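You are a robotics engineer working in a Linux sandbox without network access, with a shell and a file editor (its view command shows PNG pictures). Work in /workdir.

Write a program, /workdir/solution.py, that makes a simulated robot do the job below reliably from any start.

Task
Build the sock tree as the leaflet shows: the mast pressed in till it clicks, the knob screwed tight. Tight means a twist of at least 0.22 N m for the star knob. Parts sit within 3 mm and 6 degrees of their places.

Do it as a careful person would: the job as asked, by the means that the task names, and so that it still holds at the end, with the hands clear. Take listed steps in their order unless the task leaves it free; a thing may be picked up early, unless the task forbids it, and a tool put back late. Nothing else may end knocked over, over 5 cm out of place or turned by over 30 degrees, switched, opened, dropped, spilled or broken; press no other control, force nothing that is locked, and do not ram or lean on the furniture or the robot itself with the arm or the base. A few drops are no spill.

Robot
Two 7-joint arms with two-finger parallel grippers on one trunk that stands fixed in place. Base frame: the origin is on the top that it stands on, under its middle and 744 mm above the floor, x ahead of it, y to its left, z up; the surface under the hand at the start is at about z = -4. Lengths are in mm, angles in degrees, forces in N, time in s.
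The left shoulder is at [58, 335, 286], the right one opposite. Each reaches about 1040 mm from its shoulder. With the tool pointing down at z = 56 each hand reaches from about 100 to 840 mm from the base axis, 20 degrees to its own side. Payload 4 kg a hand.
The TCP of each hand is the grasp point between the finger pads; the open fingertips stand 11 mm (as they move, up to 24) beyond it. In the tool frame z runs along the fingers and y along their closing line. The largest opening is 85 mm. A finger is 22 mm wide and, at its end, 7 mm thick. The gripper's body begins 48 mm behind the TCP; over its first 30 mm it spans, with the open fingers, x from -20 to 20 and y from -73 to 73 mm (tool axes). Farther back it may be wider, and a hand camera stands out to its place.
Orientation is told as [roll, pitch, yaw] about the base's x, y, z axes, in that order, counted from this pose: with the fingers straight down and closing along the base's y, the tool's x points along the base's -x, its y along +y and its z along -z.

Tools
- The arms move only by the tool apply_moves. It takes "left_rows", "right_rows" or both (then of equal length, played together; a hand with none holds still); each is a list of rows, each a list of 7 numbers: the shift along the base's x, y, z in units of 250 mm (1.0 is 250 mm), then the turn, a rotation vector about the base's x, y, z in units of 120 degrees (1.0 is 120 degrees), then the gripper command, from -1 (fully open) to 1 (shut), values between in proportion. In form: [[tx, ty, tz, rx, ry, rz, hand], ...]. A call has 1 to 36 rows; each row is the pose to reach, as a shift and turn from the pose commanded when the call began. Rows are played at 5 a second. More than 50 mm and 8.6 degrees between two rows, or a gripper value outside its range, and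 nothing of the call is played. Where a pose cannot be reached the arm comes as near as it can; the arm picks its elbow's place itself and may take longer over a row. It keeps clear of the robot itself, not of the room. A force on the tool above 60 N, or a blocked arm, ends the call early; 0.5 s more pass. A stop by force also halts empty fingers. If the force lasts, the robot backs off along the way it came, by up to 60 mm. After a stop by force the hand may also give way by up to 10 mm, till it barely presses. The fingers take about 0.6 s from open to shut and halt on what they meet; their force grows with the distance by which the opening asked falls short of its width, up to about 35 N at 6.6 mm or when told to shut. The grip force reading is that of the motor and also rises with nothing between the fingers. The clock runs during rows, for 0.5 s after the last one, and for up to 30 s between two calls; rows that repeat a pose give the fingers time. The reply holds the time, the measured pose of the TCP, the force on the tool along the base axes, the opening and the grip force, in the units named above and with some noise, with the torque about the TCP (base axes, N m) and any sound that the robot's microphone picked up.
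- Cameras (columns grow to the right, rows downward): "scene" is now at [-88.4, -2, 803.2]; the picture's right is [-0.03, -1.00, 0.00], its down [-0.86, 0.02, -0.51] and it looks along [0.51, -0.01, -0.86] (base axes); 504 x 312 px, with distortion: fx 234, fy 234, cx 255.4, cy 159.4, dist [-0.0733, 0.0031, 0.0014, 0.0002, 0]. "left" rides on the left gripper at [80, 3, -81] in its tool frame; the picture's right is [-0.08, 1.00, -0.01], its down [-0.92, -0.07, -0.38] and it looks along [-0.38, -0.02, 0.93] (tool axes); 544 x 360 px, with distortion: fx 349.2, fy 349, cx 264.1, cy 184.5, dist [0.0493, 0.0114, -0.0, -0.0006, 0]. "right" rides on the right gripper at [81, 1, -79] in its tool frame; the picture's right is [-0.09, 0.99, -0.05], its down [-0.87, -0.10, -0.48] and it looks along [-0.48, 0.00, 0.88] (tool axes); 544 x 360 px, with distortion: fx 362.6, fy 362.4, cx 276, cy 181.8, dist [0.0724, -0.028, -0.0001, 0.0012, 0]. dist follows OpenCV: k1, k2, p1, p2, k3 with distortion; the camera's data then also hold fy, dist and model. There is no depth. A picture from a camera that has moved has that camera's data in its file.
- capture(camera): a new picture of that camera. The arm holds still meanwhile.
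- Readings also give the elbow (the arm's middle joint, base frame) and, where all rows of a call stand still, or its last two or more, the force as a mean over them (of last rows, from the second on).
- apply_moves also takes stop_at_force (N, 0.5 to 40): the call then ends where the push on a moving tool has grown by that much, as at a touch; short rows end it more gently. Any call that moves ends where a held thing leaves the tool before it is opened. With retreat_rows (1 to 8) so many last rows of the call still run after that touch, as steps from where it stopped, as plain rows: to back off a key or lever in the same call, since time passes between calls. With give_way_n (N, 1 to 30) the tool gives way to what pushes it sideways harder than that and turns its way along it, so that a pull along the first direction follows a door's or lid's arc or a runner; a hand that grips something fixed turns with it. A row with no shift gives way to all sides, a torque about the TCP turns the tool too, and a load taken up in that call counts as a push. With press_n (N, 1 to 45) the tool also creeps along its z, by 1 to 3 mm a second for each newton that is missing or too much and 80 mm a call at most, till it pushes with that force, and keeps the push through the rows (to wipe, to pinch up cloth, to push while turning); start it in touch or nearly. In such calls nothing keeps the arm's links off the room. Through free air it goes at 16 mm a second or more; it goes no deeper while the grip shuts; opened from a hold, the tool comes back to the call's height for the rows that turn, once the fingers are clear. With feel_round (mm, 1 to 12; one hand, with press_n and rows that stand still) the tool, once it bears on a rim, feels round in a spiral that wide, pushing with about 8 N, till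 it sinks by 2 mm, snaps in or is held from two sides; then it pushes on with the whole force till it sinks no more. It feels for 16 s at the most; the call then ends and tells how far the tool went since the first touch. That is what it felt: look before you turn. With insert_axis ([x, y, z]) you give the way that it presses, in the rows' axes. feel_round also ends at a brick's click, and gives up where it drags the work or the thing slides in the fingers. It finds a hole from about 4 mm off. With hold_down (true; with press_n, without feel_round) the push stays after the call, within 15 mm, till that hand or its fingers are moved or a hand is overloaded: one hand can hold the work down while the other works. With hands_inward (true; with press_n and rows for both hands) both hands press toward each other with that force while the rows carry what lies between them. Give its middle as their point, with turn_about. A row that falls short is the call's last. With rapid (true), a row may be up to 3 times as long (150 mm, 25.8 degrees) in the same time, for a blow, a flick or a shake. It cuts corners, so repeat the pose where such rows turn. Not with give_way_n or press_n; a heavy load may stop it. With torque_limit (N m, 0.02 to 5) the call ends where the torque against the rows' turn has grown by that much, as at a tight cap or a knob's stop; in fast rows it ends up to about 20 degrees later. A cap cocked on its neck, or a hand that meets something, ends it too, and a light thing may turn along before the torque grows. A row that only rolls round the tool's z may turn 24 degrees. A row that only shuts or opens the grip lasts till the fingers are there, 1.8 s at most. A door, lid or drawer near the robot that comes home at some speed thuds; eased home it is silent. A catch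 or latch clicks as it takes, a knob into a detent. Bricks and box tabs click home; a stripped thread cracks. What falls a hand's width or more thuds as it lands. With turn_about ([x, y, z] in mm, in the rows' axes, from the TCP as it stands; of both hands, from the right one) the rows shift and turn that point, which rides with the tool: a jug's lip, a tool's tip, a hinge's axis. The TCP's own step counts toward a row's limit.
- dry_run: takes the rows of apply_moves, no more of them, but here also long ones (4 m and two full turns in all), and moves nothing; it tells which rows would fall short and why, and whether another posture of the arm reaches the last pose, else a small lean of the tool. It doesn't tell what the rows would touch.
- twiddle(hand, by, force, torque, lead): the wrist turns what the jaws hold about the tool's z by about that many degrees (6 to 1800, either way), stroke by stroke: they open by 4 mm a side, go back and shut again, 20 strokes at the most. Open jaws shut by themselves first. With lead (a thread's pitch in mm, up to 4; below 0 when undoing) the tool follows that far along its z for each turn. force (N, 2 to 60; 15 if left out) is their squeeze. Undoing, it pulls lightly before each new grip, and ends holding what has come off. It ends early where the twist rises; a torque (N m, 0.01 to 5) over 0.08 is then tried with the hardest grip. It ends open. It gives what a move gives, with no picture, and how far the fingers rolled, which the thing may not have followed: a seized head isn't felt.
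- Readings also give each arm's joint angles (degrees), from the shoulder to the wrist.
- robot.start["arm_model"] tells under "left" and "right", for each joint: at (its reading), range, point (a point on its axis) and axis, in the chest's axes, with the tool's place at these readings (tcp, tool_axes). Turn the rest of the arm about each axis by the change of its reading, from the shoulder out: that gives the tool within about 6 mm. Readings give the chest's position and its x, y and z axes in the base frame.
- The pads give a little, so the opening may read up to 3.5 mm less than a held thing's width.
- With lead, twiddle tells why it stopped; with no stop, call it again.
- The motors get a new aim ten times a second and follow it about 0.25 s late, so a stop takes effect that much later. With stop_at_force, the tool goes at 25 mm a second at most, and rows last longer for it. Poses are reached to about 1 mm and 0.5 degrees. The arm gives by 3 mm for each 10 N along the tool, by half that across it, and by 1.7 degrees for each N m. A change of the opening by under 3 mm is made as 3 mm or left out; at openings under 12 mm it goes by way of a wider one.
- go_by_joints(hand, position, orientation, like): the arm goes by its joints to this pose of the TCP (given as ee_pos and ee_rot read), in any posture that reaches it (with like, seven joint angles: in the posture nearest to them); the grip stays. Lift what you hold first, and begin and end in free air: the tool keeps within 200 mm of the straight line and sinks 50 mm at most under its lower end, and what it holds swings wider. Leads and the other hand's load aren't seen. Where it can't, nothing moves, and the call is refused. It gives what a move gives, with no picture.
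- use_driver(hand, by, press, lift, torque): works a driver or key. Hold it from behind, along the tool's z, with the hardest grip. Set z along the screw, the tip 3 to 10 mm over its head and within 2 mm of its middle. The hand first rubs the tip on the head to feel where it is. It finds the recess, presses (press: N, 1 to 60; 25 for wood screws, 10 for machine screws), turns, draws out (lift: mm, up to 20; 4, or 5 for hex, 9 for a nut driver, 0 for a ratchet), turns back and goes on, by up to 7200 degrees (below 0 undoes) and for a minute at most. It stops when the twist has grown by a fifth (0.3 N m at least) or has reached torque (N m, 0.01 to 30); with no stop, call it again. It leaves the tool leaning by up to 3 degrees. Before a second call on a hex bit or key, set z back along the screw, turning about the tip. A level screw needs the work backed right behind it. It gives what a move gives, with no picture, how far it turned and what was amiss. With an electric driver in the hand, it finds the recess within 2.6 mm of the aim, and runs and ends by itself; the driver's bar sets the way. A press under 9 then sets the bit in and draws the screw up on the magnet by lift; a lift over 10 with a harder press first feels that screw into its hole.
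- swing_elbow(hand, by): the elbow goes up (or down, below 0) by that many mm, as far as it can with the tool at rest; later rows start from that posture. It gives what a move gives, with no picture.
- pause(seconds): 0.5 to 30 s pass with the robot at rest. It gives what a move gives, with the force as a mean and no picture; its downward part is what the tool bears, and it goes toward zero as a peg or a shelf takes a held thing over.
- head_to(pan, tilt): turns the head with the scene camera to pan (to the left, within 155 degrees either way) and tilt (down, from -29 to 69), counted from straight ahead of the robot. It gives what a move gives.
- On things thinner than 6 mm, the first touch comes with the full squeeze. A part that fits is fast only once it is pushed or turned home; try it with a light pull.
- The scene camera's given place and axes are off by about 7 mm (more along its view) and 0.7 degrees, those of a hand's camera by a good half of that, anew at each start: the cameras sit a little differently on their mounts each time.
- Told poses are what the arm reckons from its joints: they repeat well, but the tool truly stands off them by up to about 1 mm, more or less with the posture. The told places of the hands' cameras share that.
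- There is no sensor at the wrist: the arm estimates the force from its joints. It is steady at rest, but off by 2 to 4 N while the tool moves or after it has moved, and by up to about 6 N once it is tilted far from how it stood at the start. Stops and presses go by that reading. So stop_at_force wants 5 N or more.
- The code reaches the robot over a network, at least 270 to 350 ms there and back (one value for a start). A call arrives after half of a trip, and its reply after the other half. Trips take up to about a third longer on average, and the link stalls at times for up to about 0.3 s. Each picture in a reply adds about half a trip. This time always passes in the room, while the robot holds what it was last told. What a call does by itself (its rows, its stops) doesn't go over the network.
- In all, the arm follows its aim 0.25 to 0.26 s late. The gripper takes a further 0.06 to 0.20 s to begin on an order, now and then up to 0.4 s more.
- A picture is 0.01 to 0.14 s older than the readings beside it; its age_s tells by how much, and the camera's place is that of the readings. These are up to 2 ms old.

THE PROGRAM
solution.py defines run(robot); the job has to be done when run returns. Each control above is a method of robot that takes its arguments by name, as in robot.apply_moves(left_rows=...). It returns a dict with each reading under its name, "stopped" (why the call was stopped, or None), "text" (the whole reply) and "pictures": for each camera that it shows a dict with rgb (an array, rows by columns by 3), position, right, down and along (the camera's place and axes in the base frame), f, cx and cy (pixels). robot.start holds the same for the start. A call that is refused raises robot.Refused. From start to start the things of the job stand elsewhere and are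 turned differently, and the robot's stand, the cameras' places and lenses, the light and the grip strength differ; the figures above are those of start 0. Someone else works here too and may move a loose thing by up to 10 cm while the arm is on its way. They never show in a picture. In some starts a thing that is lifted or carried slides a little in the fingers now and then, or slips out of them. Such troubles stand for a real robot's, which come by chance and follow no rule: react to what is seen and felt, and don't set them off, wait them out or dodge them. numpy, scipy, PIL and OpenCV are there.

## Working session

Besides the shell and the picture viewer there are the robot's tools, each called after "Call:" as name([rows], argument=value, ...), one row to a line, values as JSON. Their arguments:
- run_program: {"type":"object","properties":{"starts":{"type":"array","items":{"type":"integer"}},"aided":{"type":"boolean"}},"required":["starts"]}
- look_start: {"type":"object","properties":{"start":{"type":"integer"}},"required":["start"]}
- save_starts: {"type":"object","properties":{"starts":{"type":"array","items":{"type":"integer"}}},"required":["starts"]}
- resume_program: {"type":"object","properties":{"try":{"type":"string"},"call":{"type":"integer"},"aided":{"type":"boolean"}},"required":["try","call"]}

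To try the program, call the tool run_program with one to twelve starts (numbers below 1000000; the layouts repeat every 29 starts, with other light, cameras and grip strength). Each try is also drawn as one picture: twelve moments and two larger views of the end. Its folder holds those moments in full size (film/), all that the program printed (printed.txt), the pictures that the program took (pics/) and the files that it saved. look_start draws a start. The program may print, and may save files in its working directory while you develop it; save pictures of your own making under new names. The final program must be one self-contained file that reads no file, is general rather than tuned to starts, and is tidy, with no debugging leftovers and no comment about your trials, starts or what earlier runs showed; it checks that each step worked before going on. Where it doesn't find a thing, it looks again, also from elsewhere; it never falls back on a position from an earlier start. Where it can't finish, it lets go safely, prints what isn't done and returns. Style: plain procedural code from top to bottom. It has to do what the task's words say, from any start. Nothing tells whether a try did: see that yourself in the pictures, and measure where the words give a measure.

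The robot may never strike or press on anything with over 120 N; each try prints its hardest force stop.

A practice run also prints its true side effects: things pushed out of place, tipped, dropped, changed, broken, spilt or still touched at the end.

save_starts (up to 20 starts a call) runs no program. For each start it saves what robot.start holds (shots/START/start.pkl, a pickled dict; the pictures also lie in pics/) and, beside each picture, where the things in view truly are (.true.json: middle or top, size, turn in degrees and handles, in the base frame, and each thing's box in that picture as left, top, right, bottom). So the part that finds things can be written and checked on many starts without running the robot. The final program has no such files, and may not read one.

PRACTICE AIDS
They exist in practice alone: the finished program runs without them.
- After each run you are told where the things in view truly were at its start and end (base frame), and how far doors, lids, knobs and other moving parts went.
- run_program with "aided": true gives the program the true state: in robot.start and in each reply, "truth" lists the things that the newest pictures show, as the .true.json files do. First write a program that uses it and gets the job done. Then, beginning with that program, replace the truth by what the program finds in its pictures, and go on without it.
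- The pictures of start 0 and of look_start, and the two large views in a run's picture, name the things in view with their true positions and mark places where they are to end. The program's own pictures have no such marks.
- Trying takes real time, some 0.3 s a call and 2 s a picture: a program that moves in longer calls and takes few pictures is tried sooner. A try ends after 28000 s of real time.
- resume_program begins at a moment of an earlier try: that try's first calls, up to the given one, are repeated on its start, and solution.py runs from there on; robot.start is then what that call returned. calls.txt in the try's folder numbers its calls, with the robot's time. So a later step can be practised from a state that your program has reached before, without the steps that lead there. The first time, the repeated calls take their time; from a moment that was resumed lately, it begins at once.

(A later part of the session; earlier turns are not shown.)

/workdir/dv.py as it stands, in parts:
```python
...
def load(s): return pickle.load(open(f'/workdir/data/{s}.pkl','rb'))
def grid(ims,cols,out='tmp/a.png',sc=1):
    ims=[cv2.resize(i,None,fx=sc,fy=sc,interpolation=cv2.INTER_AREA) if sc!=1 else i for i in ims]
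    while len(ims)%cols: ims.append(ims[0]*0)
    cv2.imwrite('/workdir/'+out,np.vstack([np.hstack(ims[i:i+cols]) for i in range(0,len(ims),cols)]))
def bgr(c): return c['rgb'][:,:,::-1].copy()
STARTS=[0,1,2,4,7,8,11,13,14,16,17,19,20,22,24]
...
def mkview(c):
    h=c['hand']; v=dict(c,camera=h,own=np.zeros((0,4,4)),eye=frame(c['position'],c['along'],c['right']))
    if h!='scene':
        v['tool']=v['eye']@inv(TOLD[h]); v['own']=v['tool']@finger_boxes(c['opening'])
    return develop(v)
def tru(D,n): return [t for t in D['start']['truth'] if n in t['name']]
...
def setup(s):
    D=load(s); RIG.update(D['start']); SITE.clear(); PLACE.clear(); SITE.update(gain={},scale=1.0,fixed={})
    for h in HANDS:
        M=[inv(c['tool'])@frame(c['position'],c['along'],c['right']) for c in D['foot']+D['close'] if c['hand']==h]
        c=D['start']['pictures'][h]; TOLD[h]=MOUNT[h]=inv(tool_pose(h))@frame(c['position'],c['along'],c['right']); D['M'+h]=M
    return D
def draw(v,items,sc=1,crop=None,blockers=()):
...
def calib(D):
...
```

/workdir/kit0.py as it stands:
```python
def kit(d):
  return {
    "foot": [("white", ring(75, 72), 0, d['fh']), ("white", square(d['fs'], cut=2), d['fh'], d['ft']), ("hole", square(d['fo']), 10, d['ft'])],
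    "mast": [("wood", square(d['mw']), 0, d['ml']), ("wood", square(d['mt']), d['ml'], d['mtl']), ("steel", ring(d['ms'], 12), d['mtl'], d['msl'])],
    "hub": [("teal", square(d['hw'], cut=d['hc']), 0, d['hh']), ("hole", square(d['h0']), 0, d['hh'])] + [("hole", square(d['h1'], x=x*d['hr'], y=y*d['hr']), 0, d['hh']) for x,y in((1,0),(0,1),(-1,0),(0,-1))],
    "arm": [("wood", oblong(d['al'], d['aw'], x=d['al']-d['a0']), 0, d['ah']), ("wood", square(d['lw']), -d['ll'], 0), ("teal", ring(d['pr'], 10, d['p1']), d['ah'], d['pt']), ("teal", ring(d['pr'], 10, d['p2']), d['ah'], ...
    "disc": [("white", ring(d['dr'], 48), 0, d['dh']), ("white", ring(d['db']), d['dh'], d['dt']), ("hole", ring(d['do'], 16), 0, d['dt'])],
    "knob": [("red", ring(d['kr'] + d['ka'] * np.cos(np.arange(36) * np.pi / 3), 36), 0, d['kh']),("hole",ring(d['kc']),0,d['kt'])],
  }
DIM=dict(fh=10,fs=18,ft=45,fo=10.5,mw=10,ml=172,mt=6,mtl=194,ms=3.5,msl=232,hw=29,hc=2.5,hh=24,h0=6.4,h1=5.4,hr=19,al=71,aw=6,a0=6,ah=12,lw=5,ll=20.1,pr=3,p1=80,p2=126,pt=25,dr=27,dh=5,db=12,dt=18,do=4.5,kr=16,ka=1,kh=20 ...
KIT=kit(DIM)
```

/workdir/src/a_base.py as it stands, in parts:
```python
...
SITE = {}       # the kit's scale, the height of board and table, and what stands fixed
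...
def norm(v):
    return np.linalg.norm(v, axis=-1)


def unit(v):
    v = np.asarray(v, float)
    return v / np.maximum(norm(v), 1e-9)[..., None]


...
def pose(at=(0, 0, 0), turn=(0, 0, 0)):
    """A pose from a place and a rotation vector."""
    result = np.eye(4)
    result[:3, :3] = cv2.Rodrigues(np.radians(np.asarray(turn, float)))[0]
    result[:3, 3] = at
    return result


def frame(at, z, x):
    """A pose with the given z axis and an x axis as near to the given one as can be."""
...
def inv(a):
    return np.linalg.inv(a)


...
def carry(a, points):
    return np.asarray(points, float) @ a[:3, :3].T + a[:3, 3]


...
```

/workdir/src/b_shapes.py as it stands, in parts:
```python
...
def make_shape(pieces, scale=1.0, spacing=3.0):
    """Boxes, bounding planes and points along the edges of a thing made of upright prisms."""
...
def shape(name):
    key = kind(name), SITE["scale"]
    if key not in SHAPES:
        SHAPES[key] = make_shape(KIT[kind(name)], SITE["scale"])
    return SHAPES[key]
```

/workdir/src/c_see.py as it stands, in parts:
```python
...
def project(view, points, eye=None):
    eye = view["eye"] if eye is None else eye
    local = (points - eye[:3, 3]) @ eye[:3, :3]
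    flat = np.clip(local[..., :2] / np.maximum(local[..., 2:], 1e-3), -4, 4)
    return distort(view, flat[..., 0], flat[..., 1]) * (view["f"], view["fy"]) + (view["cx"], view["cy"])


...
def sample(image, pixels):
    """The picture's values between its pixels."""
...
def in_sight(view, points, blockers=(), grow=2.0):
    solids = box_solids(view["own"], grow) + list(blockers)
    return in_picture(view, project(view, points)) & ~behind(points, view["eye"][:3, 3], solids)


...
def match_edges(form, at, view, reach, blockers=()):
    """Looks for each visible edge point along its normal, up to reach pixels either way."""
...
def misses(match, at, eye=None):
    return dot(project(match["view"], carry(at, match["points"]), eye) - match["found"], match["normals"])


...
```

View /workdir/tmp/a.png

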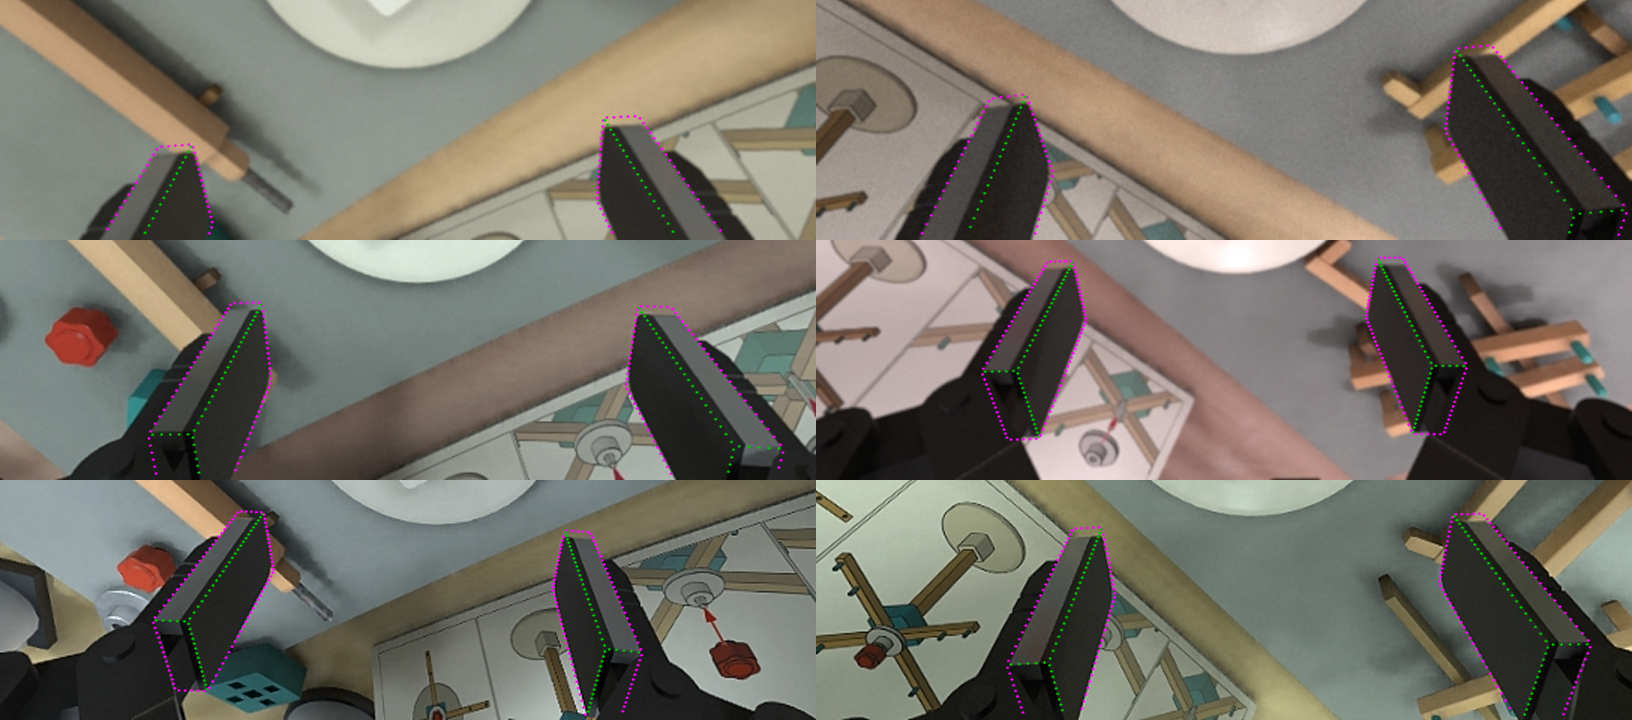

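```bash
cd /workdir; cat > tmp/t3.py <<'E'
from dv import *
import dv
np.set_printoptions(suppress=True,precision=1,linewidth=200)
MID={'arm':(65,0,2.5),'mast':(0,0,116),'hub':(0,0,12),'disc':(0,0,9),'knob':(0,0,11)}
OBS=[]
for s in STARTS:
    D=setup(s); F,F2,q,V=calib(D)
    sc=(tru(D,'foot')[0]['size'][0]+tru(D,'mast')[0]['size'][2]+tru(D,'drying')[0]['size'][0])/(150+232+142); SITE['scale']=sc
    OBS.append(['foot',sc,F2,V[:8],s,F[2,3]])
    for t in D['start']['truth']:
        W=[mkview(c) for c in D['close'] if c['of']==t]
        if len(W)<2: continue
        n=t['name'].split()[-1]; H=[]
        if n=='arm': H=[pose(turn=Z*y)@pose(turn=Y*(t['tilt'] if t['tilt']<20 else 0))@pose(turn=X*r) for y in(0,180) for r in((0,) if t['tilt']<20 else (90,-90))]
        elif n=='mast': H=[pose(turn=Y*r) for r in(90,-90)]
        elif t['tilt']>0: continue
        elif n=='knob': H=[pose(turn=Z*r) for r in(0,15,30,45)]
        else: H=[np.eye(4)]
        R=[fit(shape(n),pose(t['centre'],Z*t['yaw'])@h@pose(-sc*np.array(MID[n])),W) for h in H]
        k=int(np.argmax([r[1] for r in R])); at,q=R[k]
        if q>.4: OBS.append([n,sc,at,W,s,t['foot_top_z'][0]])
for o in OBS:
    for v in o[3]: v['image']=v['image'].astype(np.float16)
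pickle.dump(OBS,open('tmp/obs.pkl','wb'))
E
cat > tmp/t4.py <<'E'
from dv import *
OBS=pickle.load(open('tmp/obs.pkl','rb'))
free={'foot':'fr fh fs ft fo','mast':'mw ml mt mtl ms msl','hub':'hw hc hh h0 h1 hr','arm':'al aw a0 ah lw ll pr p1 p2 pt','disc':'dr dh db dt do','knob':'kr ka kh kc kt'}
ims=[]
for n,keys in free.items():
    keys=keys.split(); O=[o for o in OBS if o[0]==n]
    for it in range(4):
        A=np.eye(len(keys))*.5;b=np.zeros(len(keys));Q=[]
        for o in O:
            _,sc,at,W,s,z=o; W=[dict(v,image=v['image'].astype(np.float32)) for v in W]
            form=make_shape(kit(DIM)[n],sc); flat=n not in('arm','mast')
            if flat: at=frame([at[0,3],at[1,3],z],Z,at[:3,0])
            at,q=fit(form,at,W,(3,2),(5,5,.02,.01,.01,5) if flat else (5,)*6); o[2]=at; Q.append(q)
            M=[match_edges(form,at,v,3 if it<2 else 2) for v in W]
            res=lambda f,a:np.concatenate([misses(dict(m,points=f['points'][m['index']]),a) for m in M])
            r=res(form,at); w=np.concatenate([m['worth']*np.where(m['outline'],1,.3) for m in M])/(1+(r/2)**2)**2
            forms=[make_shape(kit({**DIM,k:DIM[k]+1e-4})[n],sc) for k in keys]
            if any(len(f['points'])!=len(form['points']) for f in forms): continue
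            J=np.array([(res(f,at)-r)/1e-4 for f in forms]); P=np.array([(res(form,at@pose(e[:3],e[3:]))-r)/.01 for e in (np.eye(6)*.01)[[0,1,5] if flat else slice(None)]])
            K=np.linalg.solve(P*w@P.T+.01*np.eye(len(P)),P*w); J=J-(P.T@(K@J.T)).T; r=r-P.T@(K@r)
            A+=J*w@J.T; b+=J*w@r
        for k,d in zip(keys,np.linalg.solve(A,b)): DIM[k]-=d
    print(n,len(O),'q %.2f min %.2f'%(np.mean(Q),min(Q)),{k:round(float(DIM[k]),2) for k in keys})
    for o in {'foot':[],'arm':O[1:4],'mast':O[:2]}.get(n,O[2:3]):
        for v in o[3][1:] if n in('arm','mast') else o[3]: ims.append(draw(v,[(make_shape(kit(DIM)[n],o[1],1.5),o[2])],{'arm':2,'mast':1.6,'hub':2.5,'disc':3.5,'knob':5}[n],(500,370)))
grid(ims,3)
E
sed -i "s/ring(75, 72)/ring(d['fr'], 72)/; s/DIM=dict(/DIM=dict(fr=74.5,/; s/fh=10,/fh=11,/" kit0.py; time ./py tmp/t3.py; time ./py tmp/t4.py
```

```text
foot 15 q 0.64 min 0.58 {'fr': 74.38, 'fh': 10.98, 'fs': 17.61, 'ft': 44.75, 'fo': 10.31}
mast 12 q 0.67 min 0.63 {'mw': 9.88, 'ml': 168.13, 'mt': 5.97, 'mtl': 191.29, 'ms': 3.74, 'msl': 229.55}
hub 12 q 0.73 min 0.68 {'hw': 28.74, 'hc': 2.73, 'hh': 24.07, 'h0': 6.33, 'h1': 5.31, 'hr': 18.9}
arm 52 q 0.59 min 0.46 {'al': 70.44, 'aw': 5.79, 'a0': 6.47, 'ah': 11.37, 'lw': 4.87, 'll': 19.73, 'pr': 2.81, 'p1': 79.92, 'p2': 126.77, 'pt': 24.01}
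disc 14 q 0.66 min 0.58 {'dr': 26.41, 'dh': 6.48, 'db': 11.47, 'dt': 17.87, 'do': 4.5}
knob 11 q 0.58 min 0.51 {'kr': 15.54, 'ka': 1.16, 'kh': 19.94, 'kc': 11.19, 'kt': 21.04}
real	1m0.490s
user	0m33.452s
sys	0m2.527s

real	1m9.084s
user	0m52.831s
sys	0m0.473s
```

View /workdir/tmp/a.png

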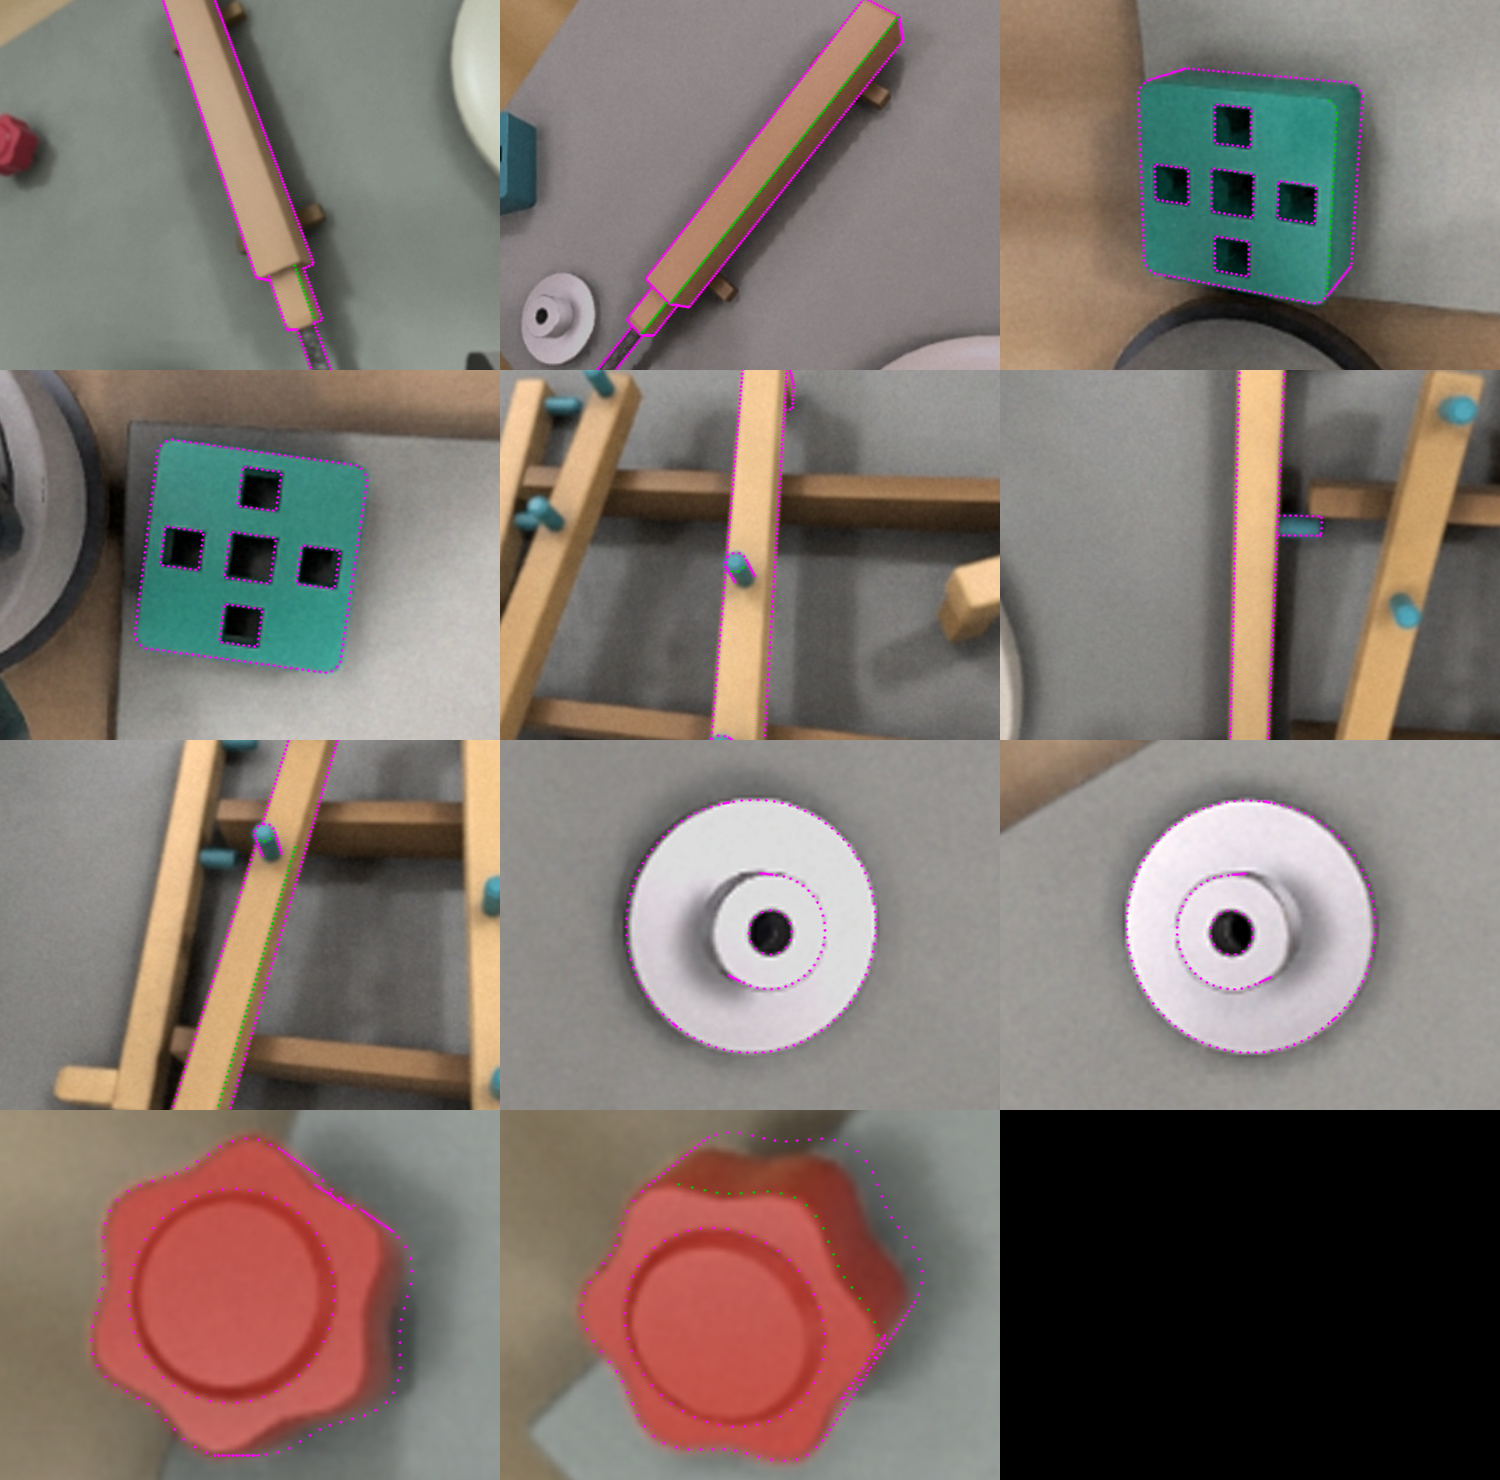

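```bash
cd /workdir; cat > tmp/t5.py <<'E'
from dv import *
np.set_printoptions(suppress=True,precision=0,linewidth=200)
import json
def bframe(T):
    g=lambda n:[t for t in T if n in t['name']]
    f=g('foot')[0]; B=pose([*f['centre'][:2],f['foot_top_z'][0]],Z*f['yaw'])
    if B[:3,0]@(np.array(f['centre'])-g('mast')[0]['centre'])<0: B=B@pose(turn=Z*180)
    return B,g
R={}
for s in range(29):
    B,g=bframe(json.load(open(f'shots/{s}/pics/000_scene.true.json'))['things'])
    for n in('board','leaflet','mast','hub','disc','knob','drying'):
        for t in g(n): R.setdefault(n,[]).append([*carry(inv(B),t['centre']),(t['yaw']-g('foot')[0]['yaw']+90)%180-90,t['foot_top_z'][0]-B[2,3]])
for n,r in R.items(): print(n,np.min(r,0),np.max(r,0))
ims=[]
for s in (7,24,11,19):
    D=setup(s); F,F2,q,V=calib(D); B,g=bframe(D['start']['truth'])
    u,v=np.meshgrid(np.arange(-600,600,1.6),np.arange(320,-320,-1.6)); P=carry(B,np.stack([u,v,0*u+8],-1).reshape(-1,3))
    best=np.zeros(len(P))-1; im=np.zeros((len(P),3))
    for w in V[-8:]:
        c=unit(w['eye'][:3,3]-P)[:,2]*in_sight(w,P); m=c>np.maximum(best,0); im[m]=sample(w['image'],project(w,P[m])); best=np.maximum(best,c)
    im=np.clip(im.reshape(*u.shape,3)[:,:,::-1]*120,0,255).astype(np.uint8).copy()
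    for x in range(-500,600,100):
        for y in range(-300,301,100): cv2.drawMarker(im,(int((x+600)/1.6),int((320-y)/1.6)),(255,0,255),0,5)
    ims.append(im)
    if s==7:
        K=[mkview(c) for c in D['close']+D['foot']]; p=np.array([678,57,8.]); K=[k for k in K if in_sight(k,p[None])[0]]; K.sort(key=lambda k:norm(k['eye'][:3,3]-p))
        kn=np.hstack([cv2.resize(cv2.getRectSubPix(bgr(k),(100,100),tuple(map(float,project(k,p)))),(300,300),interpolation=cv2.INTER_CUBIC) for k in K[:5]])
grid(ims,2); cv2.imwrite('tmp/a.png',np.vstack([cv2.imread('tmp/a.png'),kn]))
E
./py tmp/t5.py
```

```text
board [-1. 27.  6.  0. -9.] [ 1. 31.  7.  0. -8.]
leaflet [ -72. -295.  123.   -9.   -9.] [ 117. -248.  125.    6.   -8.]
mast [-184.    9.   15.  -90.    0.] [-150.   39.   19.   89.    8.]
hub [-346. -144.    9.  -79.   -9.] [-216.  120.   13.   89.    0.]
disc [-350. -137.    5.  -82.  -12.] [-219.  127.   10.   88.    0.]
knob [-355. -154.    3.  -81.  -13.] [-198.  140.   12.   79.    0.]
drying [-105. -144.   -6.  -90.  -41.] [445. 221.  25.  88.   3.]
```

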